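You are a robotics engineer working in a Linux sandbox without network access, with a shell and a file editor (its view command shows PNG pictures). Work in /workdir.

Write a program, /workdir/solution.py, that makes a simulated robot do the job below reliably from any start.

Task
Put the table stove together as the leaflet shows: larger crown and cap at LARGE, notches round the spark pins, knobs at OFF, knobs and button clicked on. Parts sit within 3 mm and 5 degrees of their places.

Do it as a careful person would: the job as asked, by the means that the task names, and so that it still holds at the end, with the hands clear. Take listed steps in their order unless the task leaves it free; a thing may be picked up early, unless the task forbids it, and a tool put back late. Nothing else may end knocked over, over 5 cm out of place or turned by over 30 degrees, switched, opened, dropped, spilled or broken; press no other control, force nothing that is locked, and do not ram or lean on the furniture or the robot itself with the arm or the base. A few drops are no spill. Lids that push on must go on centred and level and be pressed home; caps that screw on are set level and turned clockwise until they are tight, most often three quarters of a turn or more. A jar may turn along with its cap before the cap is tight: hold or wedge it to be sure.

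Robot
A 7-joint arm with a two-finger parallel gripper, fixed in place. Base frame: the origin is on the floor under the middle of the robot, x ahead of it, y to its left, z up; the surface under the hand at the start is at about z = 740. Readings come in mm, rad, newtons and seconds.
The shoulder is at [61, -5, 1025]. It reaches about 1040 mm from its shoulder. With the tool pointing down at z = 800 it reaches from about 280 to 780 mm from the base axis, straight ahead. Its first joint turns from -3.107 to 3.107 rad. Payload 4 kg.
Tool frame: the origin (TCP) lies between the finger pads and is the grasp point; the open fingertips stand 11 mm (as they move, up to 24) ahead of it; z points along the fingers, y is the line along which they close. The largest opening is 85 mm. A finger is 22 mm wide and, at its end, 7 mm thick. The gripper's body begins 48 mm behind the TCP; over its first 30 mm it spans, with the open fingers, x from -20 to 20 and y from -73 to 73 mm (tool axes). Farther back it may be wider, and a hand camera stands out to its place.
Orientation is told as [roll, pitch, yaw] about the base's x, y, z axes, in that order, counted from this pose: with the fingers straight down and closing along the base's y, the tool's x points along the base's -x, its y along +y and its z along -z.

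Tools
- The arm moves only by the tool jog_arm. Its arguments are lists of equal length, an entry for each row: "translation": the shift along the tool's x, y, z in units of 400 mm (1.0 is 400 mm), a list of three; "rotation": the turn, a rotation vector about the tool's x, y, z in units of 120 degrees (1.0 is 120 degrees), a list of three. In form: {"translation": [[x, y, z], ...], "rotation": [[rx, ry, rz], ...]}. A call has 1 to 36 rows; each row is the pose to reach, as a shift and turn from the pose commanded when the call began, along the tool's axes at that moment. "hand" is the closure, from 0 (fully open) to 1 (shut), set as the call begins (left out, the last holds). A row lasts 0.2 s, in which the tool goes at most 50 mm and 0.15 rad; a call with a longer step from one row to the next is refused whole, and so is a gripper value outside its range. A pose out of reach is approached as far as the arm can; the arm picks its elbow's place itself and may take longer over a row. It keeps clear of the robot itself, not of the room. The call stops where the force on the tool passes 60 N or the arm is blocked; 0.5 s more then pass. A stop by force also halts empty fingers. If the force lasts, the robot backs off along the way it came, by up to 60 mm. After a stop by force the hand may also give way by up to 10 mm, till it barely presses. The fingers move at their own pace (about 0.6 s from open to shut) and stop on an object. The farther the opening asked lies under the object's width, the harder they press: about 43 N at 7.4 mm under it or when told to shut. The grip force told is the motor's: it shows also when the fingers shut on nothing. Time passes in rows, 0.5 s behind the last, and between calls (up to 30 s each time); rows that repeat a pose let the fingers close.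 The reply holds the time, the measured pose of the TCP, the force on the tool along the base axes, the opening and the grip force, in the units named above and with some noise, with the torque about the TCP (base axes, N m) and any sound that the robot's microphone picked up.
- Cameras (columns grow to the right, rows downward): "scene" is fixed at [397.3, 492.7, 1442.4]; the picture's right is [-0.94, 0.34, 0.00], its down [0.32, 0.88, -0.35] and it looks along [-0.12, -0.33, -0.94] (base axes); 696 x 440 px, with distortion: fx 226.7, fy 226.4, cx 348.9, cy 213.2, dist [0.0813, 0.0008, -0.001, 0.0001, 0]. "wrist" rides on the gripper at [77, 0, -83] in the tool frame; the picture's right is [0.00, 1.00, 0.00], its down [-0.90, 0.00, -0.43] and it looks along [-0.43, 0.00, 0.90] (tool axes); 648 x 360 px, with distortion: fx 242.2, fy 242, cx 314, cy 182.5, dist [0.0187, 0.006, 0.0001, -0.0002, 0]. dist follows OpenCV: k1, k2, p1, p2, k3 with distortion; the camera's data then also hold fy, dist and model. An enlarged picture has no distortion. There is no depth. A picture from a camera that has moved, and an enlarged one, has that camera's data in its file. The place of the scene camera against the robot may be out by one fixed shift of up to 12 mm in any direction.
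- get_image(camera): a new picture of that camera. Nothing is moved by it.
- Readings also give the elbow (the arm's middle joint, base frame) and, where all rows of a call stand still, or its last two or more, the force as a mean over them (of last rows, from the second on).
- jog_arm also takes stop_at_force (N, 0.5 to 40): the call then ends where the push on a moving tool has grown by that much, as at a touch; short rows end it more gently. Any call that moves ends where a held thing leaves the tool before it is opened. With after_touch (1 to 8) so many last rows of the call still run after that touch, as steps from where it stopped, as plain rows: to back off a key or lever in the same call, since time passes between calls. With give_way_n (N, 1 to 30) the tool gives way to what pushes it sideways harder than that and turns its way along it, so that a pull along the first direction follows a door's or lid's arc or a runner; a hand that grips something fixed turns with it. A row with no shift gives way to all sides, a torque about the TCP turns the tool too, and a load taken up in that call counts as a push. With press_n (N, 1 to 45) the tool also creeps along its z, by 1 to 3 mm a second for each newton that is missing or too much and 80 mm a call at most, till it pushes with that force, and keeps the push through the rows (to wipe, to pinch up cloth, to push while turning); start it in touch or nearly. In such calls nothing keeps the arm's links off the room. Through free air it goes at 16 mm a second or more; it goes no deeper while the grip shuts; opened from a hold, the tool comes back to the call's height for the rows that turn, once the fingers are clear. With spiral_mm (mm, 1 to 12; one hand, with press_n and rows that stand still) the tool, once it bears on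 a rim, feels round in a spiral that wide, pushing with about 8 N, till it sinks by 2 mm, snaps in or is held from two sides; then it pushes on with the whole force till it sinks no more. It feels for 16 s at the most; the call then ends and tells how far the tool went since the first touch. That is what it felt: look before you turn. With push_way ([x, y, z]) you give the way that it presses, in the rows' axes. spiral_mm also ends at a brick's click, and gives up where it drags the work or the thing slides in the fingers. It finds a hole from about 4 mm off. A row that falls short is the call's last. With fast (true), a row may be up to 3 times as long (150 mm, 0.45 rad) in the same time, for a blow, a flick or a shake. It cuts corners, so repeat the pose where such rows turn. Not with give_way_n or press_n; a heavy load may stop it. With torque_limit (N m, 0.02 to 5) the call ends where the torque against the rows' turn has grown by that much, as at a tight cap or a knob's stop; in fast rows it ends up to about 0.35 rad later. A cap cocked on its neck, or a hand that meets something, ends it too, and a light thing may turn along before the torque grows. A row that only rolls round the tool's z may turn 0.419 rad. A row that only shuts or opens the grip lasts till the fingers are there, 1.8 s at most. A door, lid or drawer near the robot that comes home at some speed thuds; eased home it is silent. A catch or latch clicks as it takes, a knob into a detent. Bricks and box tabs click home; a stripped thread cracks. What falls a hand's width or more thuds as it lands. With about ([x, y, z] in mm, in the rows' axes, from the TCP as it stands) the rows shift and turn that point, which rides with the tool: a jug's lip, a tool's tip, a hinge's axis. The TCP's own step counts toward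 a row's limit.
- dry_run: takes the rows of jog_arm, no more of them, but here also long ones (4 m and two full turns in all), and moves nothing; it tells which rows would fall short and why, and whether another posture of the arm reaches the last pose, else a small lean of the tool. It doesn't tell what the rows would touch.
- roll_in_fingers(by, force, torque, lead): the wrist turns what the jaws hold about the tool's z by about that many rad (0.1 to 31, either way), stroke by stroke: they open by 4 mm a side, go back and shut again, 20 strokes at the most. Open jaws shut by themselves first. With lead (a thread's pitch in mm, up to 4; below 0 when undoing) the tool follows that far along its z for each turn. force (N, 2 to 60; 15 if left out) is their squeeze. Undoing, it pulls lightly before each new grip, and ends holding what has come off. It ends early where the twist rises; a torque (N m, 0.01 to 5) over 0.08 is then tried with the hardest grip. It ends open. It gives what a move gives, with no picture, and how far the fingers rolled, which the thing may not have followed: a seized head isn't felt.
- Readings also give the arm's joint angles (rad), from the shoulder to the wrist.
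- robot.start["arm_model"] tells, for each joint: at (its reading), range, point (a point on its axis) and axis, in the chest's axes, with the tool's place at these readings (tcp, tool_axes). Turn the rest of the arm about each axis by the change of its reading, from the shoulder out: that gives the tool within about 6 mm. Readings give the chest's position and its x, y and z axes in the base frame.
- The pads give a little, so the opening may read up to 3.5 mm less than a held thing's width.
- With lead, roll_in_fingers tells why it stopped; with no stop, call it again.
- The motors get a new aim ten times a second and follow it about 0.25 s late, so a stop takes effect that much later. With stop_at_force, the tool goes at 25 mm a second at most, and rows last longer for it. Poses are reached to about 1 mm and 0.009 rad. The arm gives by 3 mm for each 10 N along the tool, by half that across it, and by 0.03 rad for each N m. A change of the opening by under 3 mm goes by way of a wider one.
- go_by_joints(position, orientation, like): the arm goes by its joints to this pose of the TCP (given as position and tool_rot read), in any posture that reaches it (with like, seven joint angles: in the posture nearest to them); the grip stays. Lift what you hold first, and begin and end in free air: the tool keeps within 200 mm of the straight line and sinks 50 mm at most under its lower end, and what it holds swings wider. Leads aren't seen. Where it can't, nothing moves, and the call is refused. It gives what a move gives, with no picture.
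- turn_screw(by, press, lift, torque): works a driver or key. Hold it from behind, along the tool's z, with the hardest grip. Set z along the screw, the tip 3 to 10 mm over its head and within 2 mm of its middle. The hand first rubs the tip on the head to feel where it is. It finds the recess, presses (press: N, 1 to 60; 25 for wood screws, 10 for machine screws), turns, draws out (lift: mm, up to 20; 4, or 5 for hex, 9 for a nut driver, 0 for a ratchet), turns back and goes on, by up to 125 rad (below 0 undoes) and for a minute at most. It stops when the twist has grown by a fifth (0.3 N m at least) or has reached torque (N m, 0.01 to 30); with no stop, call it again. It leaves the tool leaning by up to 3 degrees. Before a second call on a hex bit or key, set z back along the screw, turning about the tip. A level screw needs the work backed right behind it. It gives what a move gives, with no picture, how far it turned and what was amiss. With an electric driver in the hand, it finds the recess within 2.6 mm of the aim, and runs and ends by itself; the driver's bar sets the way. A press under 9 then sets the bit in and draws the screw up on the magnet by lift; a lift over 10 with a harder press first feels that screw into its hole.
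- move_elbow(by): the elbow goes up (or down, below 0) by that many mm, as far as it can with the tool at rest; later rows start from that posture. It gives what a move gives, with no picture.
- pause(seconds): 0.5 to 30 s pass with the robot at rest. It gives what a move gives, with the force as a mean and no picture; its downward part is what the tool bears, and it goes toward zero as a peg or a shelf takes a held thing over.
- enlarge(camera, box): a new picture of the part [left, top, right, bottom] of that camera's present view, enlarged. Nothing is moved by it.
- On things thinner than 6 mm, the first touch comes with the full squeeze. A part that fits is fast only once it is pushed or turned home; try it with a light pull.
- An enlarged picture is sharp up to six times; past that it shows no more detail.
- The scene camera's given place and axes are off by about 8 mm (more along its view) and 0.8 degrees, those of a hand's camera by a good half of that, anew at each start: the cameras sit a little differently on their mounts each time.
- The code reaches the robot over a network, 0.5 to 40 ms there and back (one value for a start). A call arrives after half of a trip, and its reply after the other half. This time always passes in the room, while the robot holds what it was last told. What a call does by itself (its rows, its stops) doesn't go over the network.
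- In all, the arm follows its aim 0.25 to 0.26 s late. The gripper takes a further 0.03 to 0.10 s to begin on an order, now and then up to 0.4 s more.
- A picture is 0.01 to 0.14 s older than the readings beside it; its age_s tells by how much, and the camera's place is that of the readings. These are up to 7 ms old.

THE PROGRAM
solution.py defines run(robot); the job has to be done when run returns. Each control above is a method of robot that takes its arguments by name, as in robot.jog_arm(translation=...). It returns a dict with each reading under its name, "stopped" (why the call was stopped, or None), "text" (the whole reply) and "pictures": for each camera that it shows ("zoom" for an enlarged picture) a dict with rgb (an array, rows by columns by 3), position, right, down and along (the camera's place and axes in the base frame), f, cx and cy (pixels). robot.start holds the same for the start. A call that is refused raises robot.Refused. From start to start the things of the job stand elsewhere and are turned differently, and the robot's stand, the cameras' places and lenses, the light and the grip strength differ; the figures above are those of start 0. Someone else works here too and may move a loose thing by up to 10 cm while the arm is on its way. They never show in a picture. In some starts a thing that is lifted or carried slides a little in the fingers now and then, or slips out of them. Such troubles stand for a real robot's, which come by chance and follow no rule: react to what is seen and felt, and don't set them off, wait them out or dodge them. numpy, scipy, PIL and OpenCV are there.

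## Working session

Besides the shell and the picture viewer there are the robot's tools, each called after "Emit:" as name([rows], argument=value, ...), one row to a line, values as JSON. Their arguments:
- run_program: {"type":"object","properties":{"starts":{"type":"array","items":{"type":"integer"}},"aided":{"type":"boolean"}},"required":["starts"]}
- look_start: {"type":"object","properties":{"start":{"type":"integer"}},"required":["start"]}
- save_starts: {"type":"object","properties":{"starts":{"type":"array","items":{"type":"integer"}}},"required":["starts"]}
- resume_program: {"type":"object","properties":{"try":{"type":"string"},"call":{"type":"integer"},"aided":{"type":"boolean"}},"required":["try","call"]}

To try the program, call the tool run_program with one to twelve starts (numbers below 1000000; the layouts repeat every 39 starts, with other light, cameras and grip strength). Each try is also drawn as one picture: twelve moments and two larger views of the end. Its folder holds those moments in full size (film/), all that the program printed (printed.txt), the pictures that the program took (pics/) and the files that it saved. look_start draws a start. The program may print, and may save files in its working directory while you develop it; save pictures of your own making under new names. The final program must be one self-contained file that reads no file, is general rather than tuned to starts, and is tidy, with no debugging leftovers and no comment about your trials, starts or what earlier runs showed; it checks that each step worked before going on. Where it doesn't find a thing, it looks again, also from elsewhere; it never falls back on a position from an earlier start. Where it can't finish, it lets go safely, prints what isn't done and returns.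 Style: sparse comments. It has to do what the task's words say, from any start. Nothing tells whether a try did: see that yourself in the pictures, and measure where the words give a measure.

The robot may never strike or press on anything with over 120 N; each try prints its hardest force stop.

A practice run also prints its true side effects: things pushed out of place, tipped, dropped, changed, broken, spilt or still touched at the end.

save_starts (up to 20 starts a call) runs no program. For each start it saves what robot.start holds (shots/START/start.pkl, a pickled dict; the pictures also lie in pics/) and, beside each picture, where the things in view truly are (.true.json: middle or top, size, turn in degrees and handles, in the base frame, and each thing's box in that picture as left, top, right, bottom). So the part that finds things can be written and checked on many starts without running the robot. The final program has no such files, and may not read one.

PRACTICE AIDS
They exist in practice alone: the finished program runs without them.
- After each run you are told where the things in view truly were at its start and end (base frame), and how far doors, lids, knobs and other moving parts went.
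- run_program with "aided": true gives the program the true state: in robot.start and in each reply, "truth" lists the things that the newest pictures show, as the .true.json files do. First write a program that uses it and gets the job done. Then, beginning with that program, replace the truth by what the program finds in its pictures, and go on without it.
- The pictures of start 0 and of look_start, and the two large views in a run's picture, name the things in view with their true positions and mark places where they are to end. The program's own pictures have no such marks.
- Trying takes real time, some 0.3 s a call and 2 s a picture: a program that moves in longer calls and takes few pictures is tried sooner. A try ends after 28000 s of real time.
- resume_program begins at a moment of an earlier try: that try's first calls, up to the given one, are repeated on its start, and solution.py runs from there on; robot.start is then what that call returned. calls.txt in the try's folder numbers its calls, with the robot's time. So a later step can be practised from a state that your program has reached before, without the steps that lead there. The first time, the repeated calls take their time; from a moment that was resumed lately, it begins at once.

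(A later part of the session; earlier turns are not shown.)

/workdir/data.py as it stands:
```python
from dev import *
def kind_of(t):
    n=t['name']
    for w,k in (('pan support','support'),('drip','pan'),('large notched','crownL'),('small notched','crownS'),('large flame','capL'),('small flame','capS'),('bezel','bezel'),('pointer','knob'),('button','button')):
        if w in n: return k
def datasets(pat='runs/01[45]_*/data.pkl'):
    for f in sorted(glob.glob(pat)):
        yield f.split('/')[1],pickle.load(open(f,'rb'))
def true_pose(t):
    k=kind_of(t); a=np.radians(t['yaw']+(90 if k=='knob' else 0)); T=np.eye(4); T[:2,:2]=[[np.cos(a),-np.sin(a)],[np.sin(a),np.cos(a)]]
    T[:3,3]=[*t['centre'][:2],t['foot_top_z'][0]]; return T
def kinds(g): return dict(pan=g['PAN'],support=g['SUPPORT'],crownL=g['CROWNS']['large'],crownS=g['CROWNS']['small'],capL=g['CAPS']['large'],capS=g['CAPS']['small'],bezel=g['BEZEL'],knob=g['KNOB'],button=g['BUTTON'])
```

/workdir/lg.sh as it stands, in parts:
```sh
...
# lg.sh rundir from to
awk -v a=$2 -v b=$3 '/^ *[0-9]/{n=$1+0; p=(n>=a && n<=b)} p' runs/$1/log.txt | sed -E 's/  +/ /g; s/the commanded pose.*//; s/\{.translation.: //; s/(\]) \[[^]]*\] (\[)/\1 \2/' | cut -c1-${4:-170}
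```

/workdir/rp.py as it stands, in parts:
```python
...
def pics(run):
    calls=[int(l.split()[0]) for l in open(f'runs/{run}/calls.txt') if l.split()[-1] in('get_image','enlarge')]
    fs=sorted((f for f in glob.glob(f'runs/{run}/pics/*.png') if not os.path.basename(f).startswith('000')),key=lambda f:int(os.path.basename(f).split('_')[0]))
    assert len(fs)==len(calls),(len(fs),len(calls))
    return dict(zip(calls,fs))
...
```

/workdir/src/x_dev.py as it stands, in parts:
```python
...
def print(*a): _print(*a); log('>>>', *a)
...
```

Emit:
run_program(starts=[80,81,82,84,85,86], aided=true)

```text
start 80: the program ran to its end; ended at 665 s after 477 calls; force stops 0; side effects: none; picture: runs/027_start80/film.png
truly, at the start (base frame, mm): table stove middle [460.0, 30.0, 780.0], turned -90.0 degrees; drip pan middle [373.0, 509.0, 751.0], turned -178.0 degrees; large notched crown middle [585.0, 327.0, 754.0], turned 145.0 degrees; large flame cap middle [493.0, 327.0, 750.0], turned -90.0 degrees; square pan support middle [541.0, 477.0, 767.0], turned -90.0 degrees; knob bezel middle [405.0, 320.0, 753.0], turned -90.0 degrees; drip pan middle [361.0, -440.0, 751.0], turned -90.0 degrees; small notched crown middle [590.0, -236.0, 754.0], turned 28.0 degrees; small flame cap middle [493.0, -267.0, 750.0], turned -90.0 degrees; square pan support middle [541.0, -417.0, 767.0], turned -90.0 degrees; knob bezel middle [405.0, -260.0, 753.0], turned -90.0 degrees; pointer knob middle [346.0, 383.0, 756.0], turned 61.0 degrees; pointer knob middle [328.0, -276.0, 756.0], turned -50.0 degrees; spark button middle [412.0, -348.0, 751.0], turned 157.0 degrees; small burner tray middle [465.0, -365.0, 745.0], turned -90.0 degrees
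truly, at the end (base frame, mm): table stove middle [460.0, 30.0, 780.0], turned -90.0 degrees; drip pan middle [480.0, 139.0, 802.0], turned 169.0 degrees; large notched crown middle [481.0, 140.0, 813.0], turned 177.0 degrees; large flame cap middle [481.0, 140.0, 825.0], turned -68.0 degrees; square pan support middle [481.0, 140.0, 818.0], turned -90.0 degrees; knob bezel middle [353.0, 140.0, 797.0], turned -60.0 degrees; drip pan middle [480.0, -81.0, 802.0], turned -67.0 degrees; small notched crown middle [481.0, -80.0, 813.0], turned -179.0 degrees; small flame cap middle [480.0, -81.0, 825.0], turned -15.0 degrees; square pan support middle [480.0, -80.0, 818.0], turned -90.0 degrees; knob bezel middle [354.0, -80.0, 797.0], turned -129.0 degrees; pointer knob middle [353.0, 140.0, 813.0], turned -90.0 degrees; pointer knob middle [353.0, -80.0, 813.0], turned -90.0 degrees; spark button middle [353.0, 30.0, 805.0], turned 166.0 degrees; stove leaflet middle [807.0, -41.0, 873.0], turned -92.0 degrees
Trying again: DROP.
Trying again: DROP.
Trying again: DROP.
Trying again: DROP.
The stove is put together.

start 81: the program ran to its end; ended at 296 s after 198 calls; force stops 0; side effects: none; picture: runs/027_start81/film.png
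truly, at the start (base frame, mm): table stove middle [460.0, -21.0, 780.0], turned -91.0 degrees; drip pan middle [361.0, 450.0, 751.0], turned -90.0 degrees; large notched crown middle [722.0, 277.0, 750.0], turned -146.0 degrees; large flame cap middle [477.0, 258.0, 750.0], turned -164.0 degrees; square pan support middle [552.0, 507.0, 766.0], turned -103.0 degrees; knob bezel middle [405.0, 270.0, 753.0], turned -90.0 degrees; drip pan middle [361.0, -490.0, 751.0], turned -90.0 degrees; small notched crown middle [577.0, -289.0, 754.0], turned 10.0 degrees; small flame cap middle [493.0, -317.0, 750.0], turned -90.0 degrees; square pan support middle [541.0, -515.0, 766.0], turned -74.0 degrees; knob bezel middle [405.0, -310.0, 753.0], turned -90.0 degrees; pointer knob middle [420.0, 330.0, 756.0], turned -120.0 degrees; pointer knob middle [342.0, -321.0, 756.0], turned -116.0 degrees; spark button middle [418.0, -354.0, 751.0], turned 156.0 degrees; small burner tray middle [465.0, -415.0, 745.0], turned -90.0 degrees; stove leaflet middle [779.0, -116.0, 873.0], turned -88.0 degrees
truly, at the end (base frame, mm): table stove middle [460.0, -21.0, 780.0], turned -91.0 degrees; drip pan middle [482.0, 89.0, 802.0], turned -113.0 degrees; large notched crown middle [482.0, 88.0, 813.0], turned 179.0 degrees; large flame cap middle [477.0, 246.0, 754.0], turned 155.0 degrees; square pan support middle [552.0, 507.0, 766.0], turned -103.0 degrees; knob bezel middle [405.0, 270.0, 753.0], turned -90.0 degrees; drip pan middle [477.0, -131.0, 802.0], turned -79.0 degrees; small notched crown middle [477.0, -132.0, 813.0], turned 179.0 degrees; small flame cap middle [493.0, -317.0, 750.0], turned -90.0 degrees; square pan support middle [541.0, -515.0, 766.0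], turned -74.0 degrees; knob bezel middle [405.0, -310.0, 753.0], turned -90.0 degrees; pointer knob middle [420.0, 330.0, 756.0], turned -120.0 degrees; pointer knob middle [342.0, -321.0, 756.0], turned -116.0 degrees; spark button middle [418.0, -354.0, 751.0], turned 156.0 degrees; large burner tray middle [465.0, 375.0, 745.0], turned -90.0 degrees
Trying again: DROP.
Trying again: the large cap cannot be gripped where it lies.
Trying again: the large cap cannot be gripped where it lies.
Trying again: the large cap cannot be gripped where it lies.
Trying again: the large cap cannot be gripped where it lies.
Trying again: the large cap cannot be gripped where it lies.
Trying again: the large cap cannot be gripped where it lies.
Trying again: the large cap cannot be gripped where it lies.
Stopped: the large cap could not be seated. Not in place: large cap, small cap, pan support, pan support, knob bezel, knob bezel, knob, knob, spark button.

start 82: the program ran to its end; ended at 313 s after 225 calls; force stops 0; side effects: none; picture: runs/027_start82/film.png
truly, at the start (base frame, mm): table stove middle [410.0, 80.0, 780.0], turned -90.0 degrees; drip pan middle [304.0, 475.0, 751.0], turned 91.0 degrees; large notched crown middle [636.0, 385.0, 750.0], turned 154.0 degrees; large flame cap middle [443.0, 377.0, 750.0], turned -90.0 degrees; square pan support middle [491.0, 527.0, 767.0], turned -90.0 degrees; knob bezel middle [355.0, 370.0, 753.0], turned -90.0 degrees; drip pan middle [311.0, -390.0, 751.0], turned -90.0 degrees; small notched crown middle [626.0, -177.0, 750.0], turned -34.0 degrees; small flame cap middle [447.0, -194.0, 750.0], turned 138.0 degrees; square pan support middle [491.0, -367.0, 767.0], turned -90.0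 degrees; knob bezel middle [355.0, -210.0, 753.0], turned -90.0 degrees; pointer knob middle [293.0, 378.0, 756.0], turned -67.0 degrees; pointer knob middle [299.0, -219.0, 756.0], turned 118.0 degrees; spark button middle [380.0, -297.0, 751.0], turned -137.0 degrees; small burner tray middle [415.0, -315.0, 745.0], turned -90.0 degrees
truly, at the end (base frame, mm): table stove middle [410.0, 80.0, 780.0], turned -90.0 degrees; drip pan middle [429.0, 191.0, 802.0], turned 144.0 degrees; large notched crown middle [586.0, 286.0, 750.0], turned 17.0 degrees; large flame cap middle [443.0, 377.0, 750.0], turned -90.0 degrees; square pan support middle [491.0, 527.0, 767.0], turned -90.0 degrees; knob bezel middle [355.0, 370.0, 753.0], turned -90.0 degrees; drip pan middle [431.0, -30.0, 802.0], turned -62.0 degrees; small notched crown middle [626.0, -177.0, 750.0], turned -34.0 degrees; small flame cap middle [447.0, -194.0, 750.0], turned 138.0 degrees; square pan support middle [491.0, -367.0, 767.0], turned -90.0 degrees; knob bezel middle [355.0, -210.0, 753.0], turned -90.0 degrees; pointer knob middle [293.0, 378.0, 756.0], turned -67.0 degrees; pointer knob middle [299.0, -219.0, 756.0], turned 118.0 degrees; spark button middle [380.0, -297.0, 751.0], turned -137.0 degrees
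Trying again: DROP.
Trying again: DROP.
Stopped: no large crown was found. Not in place: large crown, small crown, large cap, small cap, pan support, pan support, knob bezel, knob bezel, knob, knob, spark button.

start 84: the program ran to its end; ended at 318 s after 251 calls; force stops 0; side effects: none; picture: runs/027_start84/film.png
truly, at the start (base frame, mm): table stove middle [410.0, 382.0, 780.0], turned -45.0 degrees; drip pan middle [8.0, 644.0, 751.0], turned -45.0 degrees; large notched crown middle [350.0, 766.0, 750.0], turned 15.0 degrees; large flame cap middle [172.0, 643.0, 750.0], turned -155.0 degrees; square pan support middle [99.0, 821.0, 766.0], turned -34.0 degrees; knob bezel middle [166.0, 548.0, 753.0], turned -45.0 degrees; drip pan middle [672.0, -21.0, 751.0], turned -45.0 degrees; small notched crown middle [771.0, 335.0, 750.0], turned -44.0 degrees; small flame cap middle [680.0, 242.0, 750.0], turned 124.0 degrees; square pan support middle [783.0, 123.0, 767.0], turned -45.0 degrees; knob bezel middle [576.0, 138.0, 753.0], turned -45.0 degrees; pointer knob middle [76.0, 530.0, 756.0], turned -133.0 degrees; pointer knob middle [528.0, 90.0, 756.0], turned -15.0 degrees; spark button middle [569.0, 51.0, 751.0], turned 84.0 degrees
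truly, at the end (base frame, mm): table stove middle [410.0, 382.0, 780.0], turned -45.0 degrees; drip pan middle [346.0, 475.0, 802.0], turned -10.0 degrees; large notched crown middle [351.0, 499.0, 818.0], turned -142.0 degrees; large flame cap middle [172.0, 643.0, 750.0], turned -155.0 degrees; square pan support middle [98.0, 821.0, 766.0], turned -34.0 degrees; knob bezel middle [166.0, 548.0, 753.0], turned -45.0 degrees; drip pan middle [502.0, 319.0, 802.0], turned -32.0 degrees; small notched crown middle [771.0, 335.0, 750.0], turned -44.0 degrees; small flame cap middle [680.0, 242.0, 750.0], turned 124.0 degrees; square pan support middle [783.0, 123.0, 767.0], turned -45.0 degrees; knob bezel middle [576.0, 138.0, 753.0], turned -45.0 degrees; pointer knob middle [76.0, 530.0, 756.0], turned -133.0 degrees; pointer knob middle [528.0, 90.0, 756.0], turned -15.0 degrees; spark button middle [569.0, 51.0, 751.0], turned 84.0 degrees
Trying again: the drip pan is not between the fingers.
Trying again: DROP.
Stopped: no large crown was found. Not in place: large crown, small crown, large cap, small cap, pan support, pan support, knob bezel, knob bezel, knob, knob, spark button.

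start 85: the program ran to its end; ended at 743 s after 485 calls; force stops 0; side effects: none; picture: runs/027_start85/film.png
truly, at the start (base frame, mm): table stove middle [475.0, 35.0, 780.0], turned -89.0 degrees; drip pan middle [364.0, 464.0, 751.0], turned -45.0 degrees; large notched crown middle [608.0, 337.0, 754.0], turned 135.0 degrees; large flame cap middle [493.0, 327.0, 750.0], turned -90.0 degrees; square pan support middle [541.0, 477.0, 767.0], turned -90.0 degrees; knob bezel middle [405.0, 320.0, 753.0], turned -90.0 degrees; drip pan middle [361.0, -424.0, 751.0], turned 109.0 degrees; small notched crown middle [585.0, -267.0, 754.0], turned -145.0 degrees; small flame cap middle [493.0, -267.0, 750.0], turned -90.0 degrees; square pan support middle [541.0, -417.0, 767.0], turned -90.0 degrees; knob bezel middle [405.0, -260.0, 753.0], turned -90.0 degrees; pointer knob middle [288.0, 150.0, 752.0], turned 75.0 degrees; pointer knob middle [284.0, -113.0, 752.0], turned -151.0 degrees; spark button middle [304.0, -311.0, 751.0], turned 42.0 degrees; small burner tray middle [465.0, -365.0, 745.0], turned -90.0 degrees
truly, at the end (base frame, mm): table stove middle [475.0, 35.0, 780.0], turned -89.0 degrees; drip pan middle [494.0, 146.0, 802.0], turned 4.0 degrees; large notched crown middle [493.0, 145.0, 813.0], turned -179.0 degrees; large flame cap middle [494.0, 146.0, 825.0], turned -69.0 degrees; square pan support middle [494.0, 145.0, 818.0], turned -89.0 degrees; knob bezel middle [367.0, 144.0, 797.0], turned -69.0 degrees; drip pan middle [496.0, -74.0, 802.0], turned 127.0 degrees; small notched crown middle [497.0, -74.0, 813.0], turned -179.0 degrees; small flame cap middle [497.0, -75.0, 825.0], turned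 -99.0 degrees; square pan support middle [496.0, -73.0, 818.0], turned -89.0 degrees; knob bezel middle [370.0, -75.0, 797.0], turned -99.0 degrees; pointer knob middle [367.0, 144.0, 813.0], turned -90.0 degrees; pointer knob middle [308.0, 108.0, 756.0], turned -20.0 degrees; spark button middle [304.0, -311.0, 751.0], turned 42.0 degrees; stove leaflet middle [754.0, 43.0, 873.0], turned -92.0 degrees
Trying again: the drip pan is not between the fingers.
Trying again: DROP.
Trying again: DROP.
Trying again: DROP.
Stopped: no knob was found. Not in place: knob, spark button.

start 86: the program ran to its end; ended at 1303 s after 705 calls; force stops 1, the hardest at 60 N; side effects: none; picture: runs/027_start86/film.png
truly, at the start (base frame, mm): table stove middle [385.0, 30.0, 780.0], turned -91.0 degrees; drip pan middle [330.0, 514.0, 751.0], turned -96.0 degrees; large notched crown middle [688.0, 311.0, 750.0], turned 35.0 degrees; large flame cap middle [443.0, 327.0, 750.0], turned -90.0 degrees; square pan support middle [491.0, 477.0, 767.0], turned -90.0 degrees; knob bezel middle [355.0, 320.0, 753.0], turned -90.0 degrees; drip pan middle [301.0, -436.0, 751.0], turned -91.0 degrees; small notched crown middle [621.0, -248.0, 750.0], turned 122.0 degrees; small flame cap middle [436.0, -266.0, 750.0], turned -91.0 degrees; square pan support middle [481.0, -417.0, 767.0], turned -91.0 degrees; knob bezel middle [348.0, -257.0, 753.0], turned -91.0 degrees; pointer knob middle [281.0, 365.0, 756.0], turned -163.0 degrees; pointer knob middle [280.0, -255.0, 756.0], turned -61.0 degrees; spark button middle [346.0, -344.0, 751.0], turned 37.0 degrees; small burner tray middle [406.0, -363.0, 745.0], turned -91.0 degrees
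truly, at the end (base frame, mm): table stove middle [385.0, 30.0, 780.0], turned -91.0 degrees; drip pan middle [408.0, 139.0, 802.0], turned -49.0 degrees; large notched crown middle [407.0, 140.0, 813.0], turned 179.0 degrees; large flame cap middle [406.0, 141.0, 825.0], turned -64.0 degrees; square pan support middle [407.0, 139.0, 818.0], turned -91.0 degrees; knob bezel middle [280.0, 141.0, 797.0], turned -61.0 degrees; drip pan middle [402.0, -80.0, 802.0], turned -74.0 degrees; small notched crown middle [402.0, -81.0, 813.0], turned 179.0 degrees; small flame cap middle [402.0, -81.0, 825.0], turned -102.0 degrees; square pan support middle [403.0, -81.0, 818.0], turned 179.0 degrees; knob bezel middle [276.0, -78.0, 797.0], turned 109.0 degrees; pointer knob middle [276.0, -78.0, 813.0], turned -91.0 degrees; pointer knob middle [280.0, 142.0, 813.0], turned -92.0 degrees; spark button middle [445.0, 439.0, 751.0], turned -30.0 degrees; large burner tray middle [415.0, 425.0, 745.0], turned -90.0 degrees; blue napkin middle [715.0, 605.0, 762.0]
Trying again: DROP.
Trying again: DROP.
Trying again: the knob bezel is not between the fingers.
Trying again: DROP.
Trying again: DROP.
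Trying again: the spark button does not go home.
Trying again: the spark button does not go home.
Trying again: the spark button does not go home.
Trying again: the spark button does not go home.
Trying again: the spark button does not go home.
Trying again: the spark button does not go home.
Trying again: the spark button does not go home.
Stopped: the spark button could not be seated. Not in place: spark button.
```

```bash
cd /workdir; grep -H -E ">>> DROP|untwist" runs/027_start*/log.txt | cut -c1-220; f() { sed -E 's/  +/ /g; s/the commanded pose.*//; s/\{.translation.: //; s/(\]) \[[^]]*\] (\[)/\1 \2/' | cut -c1-190; }; for s in 84 85 86; do grep -B8 "not between" runs/027_start$s/log.txt | f; done; grep -B3 -A2 "60 N\|passed" runs/027_start86/log.txt | f | head -20
```

```text
runs/027_start80/log.txt:>>> DROP large crown from [-112.   20.   42.] to [-110.   20.   19.] tilt 0 call 103
runs/027_start80/log.txt:>>> DROP small crown from [151.  50.  57.] to [147.  45.  22.] tilt 44 call 132
runs/027_start80/log.txt:>>> DROP small cap from [119.  23.  63.] to [114.  23.  34.] tilt 6 call 267
runs/027_start80/log.txt:>>> untwist 361
runs/027_start80/log.txt:>>> DROP knob bezel from [153. -93.  65.] to [148. -97.   3.] tilt 0 call 373
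runs/027_start81/log.txt:>>> DROP large cap from [-246.   12.   63.] to [-268.   11.  -41.] tilt 171 call 130
runs/027_start82/log.txt:>>> DROP drip pan from [-110.   20.   57.] to [-111.   18.    8.] tilt 0 call 66
runs/027_start82/log.txt:>>> DROP large crown from [-211.  124.   55.] to [-206.  175.  -44.] tilt 180 call 113
runs/027_start84/log.txt:>>> DROP large crown from [-125.   35.   62.] to [-124.   40.   23.] tilt 42 call 120
runs/027_start85/log.txt:>>> DROP small crown from [302. 107.  13.] to [302. 107. -41.] tilt 0 call 124
runs/027_start85/log.txt:>>> DROP knob from [-114. -171.   65.] to [-114. -171.  -43.] tilt 0 call 270
runs/027_start85/log.txt:>>> DROP knob from [ 133. -160.   66.] to [ -74. -166.  -39.] tilt 90 call 323
runs/027_start86/log.txt:>>> DROP large cap from [-109.   20.   58.] to [-112.   19.   30.] tilt 0 call 139
runs/027_start86/log.txt:>>> DROP knob bezel from [ 128. -100.   68.] to [ 132. -103.    5.] tilt 8 call 246
runs/027_start86/log.txt:>>> DROP knob from [-262. -109.   66.] to [-362. -111.  -39.] tilt 0 call 322
runs/027_start86/log.txt:>>> DROP spark button from [   4. -108.   65.] to [  39. -125.    7.] tilt 180 call 409
69 measure<approach drip pan score 0.97 sight 1.00 swell -0.2 [ 0.4 0.2 -0.1 0.6 -0.5 0. ] [673. -19.3 744.7] lean 0.1 TRUE d=[1. 1.7 0.7] yaw -0 tilt 0
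69 measure<approach drip pan score 0.98 sight 0.90 swell -0.3 [ 0. 0. 0. -0. 0. 0.] [673. -19.3 744.7] lean 0.1 TRUE d=[1. 1.7 0.7] yaw -0 tilt 0
69 measure<approach drip pan score 0.98 sight 0.90 swell -0.2 [ 0. -0.1 0.9 -0. 0. 0. ] [673. -19.3 744.6] lean 0.0 TRUE d=[1. 1.7 0.6] yaw -0 tilt 0
 70 jog 2} [653.2 33.2 820.9] [0.3 0.1 1. ] 16.9 0.1 
 71 jog 10, 'stop_at_force': 4} [653.3 35.6 774.9] [-0.3 0.4 0.7] 16.9 0.0 
 72 jog 4, 'hand': 1.0} [653.1 35.6 775.3] [ 0. -0.1 -0.3] 0.0 36.0 
73 pick<fill drip pan score 0.04 sight 0.71 swell -0.0 [-0.1 1.8 -0. -1.1 0. -0. ] [673.3 -16.5 745.6] lean 0.9 TRUE d=[ 18.3 -52.4 1.6] yaw 0 tilt 0
 74 jog 4, 'hand': 0.8} [653.1 35.6 775.3] [ 0.3 -0.2 0. ] 16.9 0.1 
>>> Trying again: the drip pan is not between the fingers.
45 measure<approach drip pan score 0.89 sight 1.00 swell -0.3 [ 0.2 0.5 -0.3 -1.3 -0.4 -0. ] [363.8 465.1 744.8] lean 0.1 TRUE d=[-0.2 1.2 0.8] yaw 0 tilt 0
45 measure<approach drip pan score 0.80 sight 0.92 swell -0.4 [ 0. -0. 0. -0. -0. -0.] [363.8 465.1 744.8] lean 0.1 TRUE d=[-0.2 1.1 0.8] yaw 0 tilt 0
45 measure<approach drip pan score 0.74 sight 0.92 swell -0.1 [ 0. -0.2 0.8 -0. -0. -0. ] [363.8 465. 744.5] lean 0.0 TRUE d=[-0.2 1. 0.5] yaw 0 tilt 0
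 46 jog 2} [327.1 508. 819.3] [ 0.7 -0.3 0.8] 16.2 0.0 
 47 jog 9, 'stop_at_force': 4} [326.1 508.9 775.6] [-0.1 0.4 -0.2] 16.2 0.2 
 48 jog 4, 'hand': 1.0} [326.2 508.8 775.7] [ 0.3 0.7 -0.5] 0.0 19.6 
49 pick<fill drip pan score 0.02 sight 0.75 swell -0.0 [-0.2 -1.6 0. -0.5 -0. -0. ] [362.9 464. 745.2] lean 0.6 TRUE d=[-23.1 49.1 1.2] yaw 0 tilt 0
 50 jog 4, 'hand': 0.8} [326.1 508.8 775.7] [-0.3 0.2 -0.1] 16.7 0.0 
>>> Trying again: the drip pan is not between the fingers.
 254 jog 9} [ 277.9 -103.6 873.5] [-0.3 1. -0.7] 53.2 0.1 
255 measure<approach knob bezel score 0.84 sight 1.00 swell 0.0 [ 0.3 0.2 0.4 0. -0.5 -0. ] [ 279.3 -101.5 798.1] lean 8.8 TRUE d=[ 0.4 -0.8 0.5] yaw 0 tilt 8
255 measure<approach knob bezel score 0.87 sight 1.00 swell 0.0 [-0. 0. -0. -0. -0. 0.] [ 279.3 -101.5 798.1] lean 8.8 TRUE d=[ 0.4 -0.8 0.5] yaw 0 tilt 8
 256 jog 2} [ 277.9 -103.7 868.2] [ 0.5 0. -0.2] 53.2 0.0 
 257 jog 10, 'stop_at_force': 4} [ 277.9 -102.2 823. ] [ 0.8 0.1 -0.6] 53.2 0.0 
 258 jog 4, 'hand': 1.0} [ 279.6 -105.4 827.3] [ 0. -0.7 -0.2] 0.0 33.9 stopped in row 2: the force on the tool passed its limit at 
259 pick<fill knob bezel score 0.24 sight 0.42 swell 0.0 [ 0.2 1.5 0. 0. -0. -0. ] [ 279. -100.7 798.2] lean 9.0 TRUE d=[-11.9 -4. 0.6] yaw -0 tilt 8
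 260 jog 4, 'hand': 0.38235294117647056} [ 279.7 -105.5 827.6] [ 0.2 -0.5 -0.6] 53.0 0.1 
>>> Trying again: the knob bezel is not between the fingers.
255 measure<approach knob bezel score 0.87 sight 1.00 swell 0.0 [-0. 0. -0. -0. -0. 0.] [ 279.3 -101.5 798.1] lean 8.8 TRUE d=[ 0.4 -0.8 0.5] yaw 0 tilt 8
 256 jog 2} [ 277.9 -103.7 868.2] [ 0.5 0. -0.2] 53.2 0.0 
 257 jog 10, 'stop_at_force': 4} [ 277.9 -102.2 823. ] [ 0.8 0.1 -0.6] 53.2 0.0 
 258 jog 4, 'hand': 1.0} [ 279.6 -105.4 827.3] [ 0. -0.7 -0.2] 0.0 33.9 stopped in row 2: the force on the tool passed its limit at 
259 pick<fill knob bezel score 0.24 sight 0.42 swell 0.0 [ 0.2 1.5 0. 0. -0. -0. ] [ 279. -100.7 798.2] lean 9.0 TRUE d=[-11.9 -4. 0.6] yaw -0 tilt 8
 260 jog 4, 'hand': 0.38235294117647056} [ 279.7 -105.5 827.6] [ 0.2 -0.5 -0.6] 53.0 0.1 
```

```bash
cd /workdir; grep -A14 ">>> Trying again: DROP" runs/027_start84/log.txt | grep -v jog | cut -c1-200 | head -12; cat > t34.py <<'E'
from rp import *
import sys
for run,lo,hi in (('027_start81',122,131),('027_start82',104,113),('027_start84',108,120),('027_start85',312,323),('027_start86',398,409)):
    P=pics(run)
    print(run,[(c,os.path.basename(P[c])) for c in sorted(P) if lo<=c<=hi])
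E
python3 t34.py
```

```text
>>> Trying again: DROP.
116 stray1 large crown score 0.17 sight 1.00 swell -0.1 [ 0.3  0.2 -1.1  0.8 -0.6 -0.3] [353.8 478.3 797.3] lean 24.1 TRUE d=[ -1.3 -20.4 -11.6] yaw 12 tilt 42
117 stray1 large crown score 0.00 sight 1.00 swell -0.0 [ 0.4 -0.4  1.  -0.  -0.5 -0.8] [179.  637.8 747.1] lean 5.3 TRUE d=[-171.4  138.2  -61. ] yaw 154 tilt 42
118 stray1 large crown score 0.25 sight 1.00 swell -0.2 [ 0.6 -0.5 -0.1 -1.8 -1.4  0.2] [349.6 497.7 806.1] lean 13.8 TRUE d=[-0.4  0.9 -2.2] yaw -9 tilt 42
119 stray1 large crown score 0.13 sight 1.00 swell -0.1 [0.3 0.3 0.  2.  0.5 0.5] [490.7 326.8 794.9] lean 22.9 TRUE d=[ 140.4 -168.4  -13.9] yaw 160 tilt 42
120 stray1 large crown score 0.12 sight 1.00 swell -0.1 [-0.1 -0.1  0.3 -1.7  1.6 -2.1] [506.3 323.4 801. ] lean 13.2 TRUE d=[ 154.2 -177.6   -7.3] yaw 140 tilt 42
>>> search large crown misses
>>> DROP large crown from [-125.   35.   62.] to [-124.   40.   23.] tilt 42 call 120
123 stray1 large crown score 0.09 sight 1.00 swell 0.1 [-0.2  0.1 -0.8 -0.5  0.7  0.2] [343.5 473.5 827.8] lean 13.9 TRUE d=[ -9.9 -25.   19.5] yaw 7 tilt 42
124 stray1 large crown score 0.00 sight 1.00 swell -0.0 [ 0.3 -0.2  0.8 -0.1 -0.7 -1.5] [179.  637.2 746.8] lean 5.2 TRUE d=[-171.4  137.5  -61.2] yaw 148 tilt 42
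125 stray1 large crown score 0.22 sight 1.00 swell 0.1 [ 0.4 -0.4 -0.1 -0.9 -0.8  0.4] [351.3 498.7 803.3] lean 7.1 TRUE d=[ 0.3  0.9 -4.8] yaw -141 tilt 42
126 stray1 large crown score 0.19 sight 1.00 swell 0.1 [ 0.4 -0.5 -0.9 -1.4  1.2 -0.8] [506.1 310.2 771.7] lean 21.2 TRUE d=[ 158.2 -186.8  -37. ] yaw 144 tilt 42
027_start81 [(129, '153_wrist.png'), (130, '154_zoom.png')]
027_start82 [(110, '133_wrist.png'), (111, '134_zoom.png'), (112, '135_zoom.png'), (113, '136_zoom.png')]
027_start84 [(115, '138_wrist.png'), (116, '139_zoom.png'), (117, '140_zoom.png'), (118, '141_zoom.png'), (119, '142_zoom.png'), (120, '143_zoom.png')]
027_start85 [(312, '353_zoom.png'), (313, '354_zoom.png'), (314, '355_zoom.png'), (315, '356_zoom.png'), (316, '357_zoom.png'), (318, '359_zoom.png'), (320, '361_zoom.png'), (323, '364_zoom.png')]
027_start86 [(400, '445_wrist.png'), (401, '446_zoom.png'), (402, '447_zoom.png'), (403, '448_zoom.png'), (405, '450_zoom.png'), (407, '452_zoom.png'), (409, '454_zoom.png')]
```

```bash
cd /workdir; ls; wc -l src/*.py solution.py; cat build.sh
```

```text
ba1.py
base.py
build.sh
data.py
dev.py
dr.py
kin.py
lg.sh
mont.py
old
pics
rp.py
runs
shots
sl.py
solution.py
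src
start0
t1.py
t10.py
t11.py
t12.py
t13.py
t14.py
t15.py
t16.py
t17.py
t18.py
t19.py
t2.py
t20.py
t21.py
t22.py
t23.py
t24.py
t25.py
t26.py
t27.py
t28.py
t29.py
t3.py
t30.py
t31.py
t32.py
t33.py
t34.py
t35.py
t36.py
t4.py
t5.py
t6.py
t7.py
t8.py
t9.py
tab2.py
v
vis0.py
   312 src/a_arm.py
   295 src/b_view.py
    74 src/c_stove.py
   291 src/d_parts.py
   185 src/e_world.py
   182 src/f_job.py
   298 src/g_fit.py
    53 src/x_collect.py
    62 src/x_dev.py
    37 src/x_drop.py
    20 src/x_exp.py
    16 src/x_log.py
  1736 solution.py
  3561 total
#!/bin/bash
cd /workdir; cat src/[a-h]_*.py ${@} > solution.py; python3 -c "import ast;ast.parse(open('solution.py').read())"; wc -l solution.py
```

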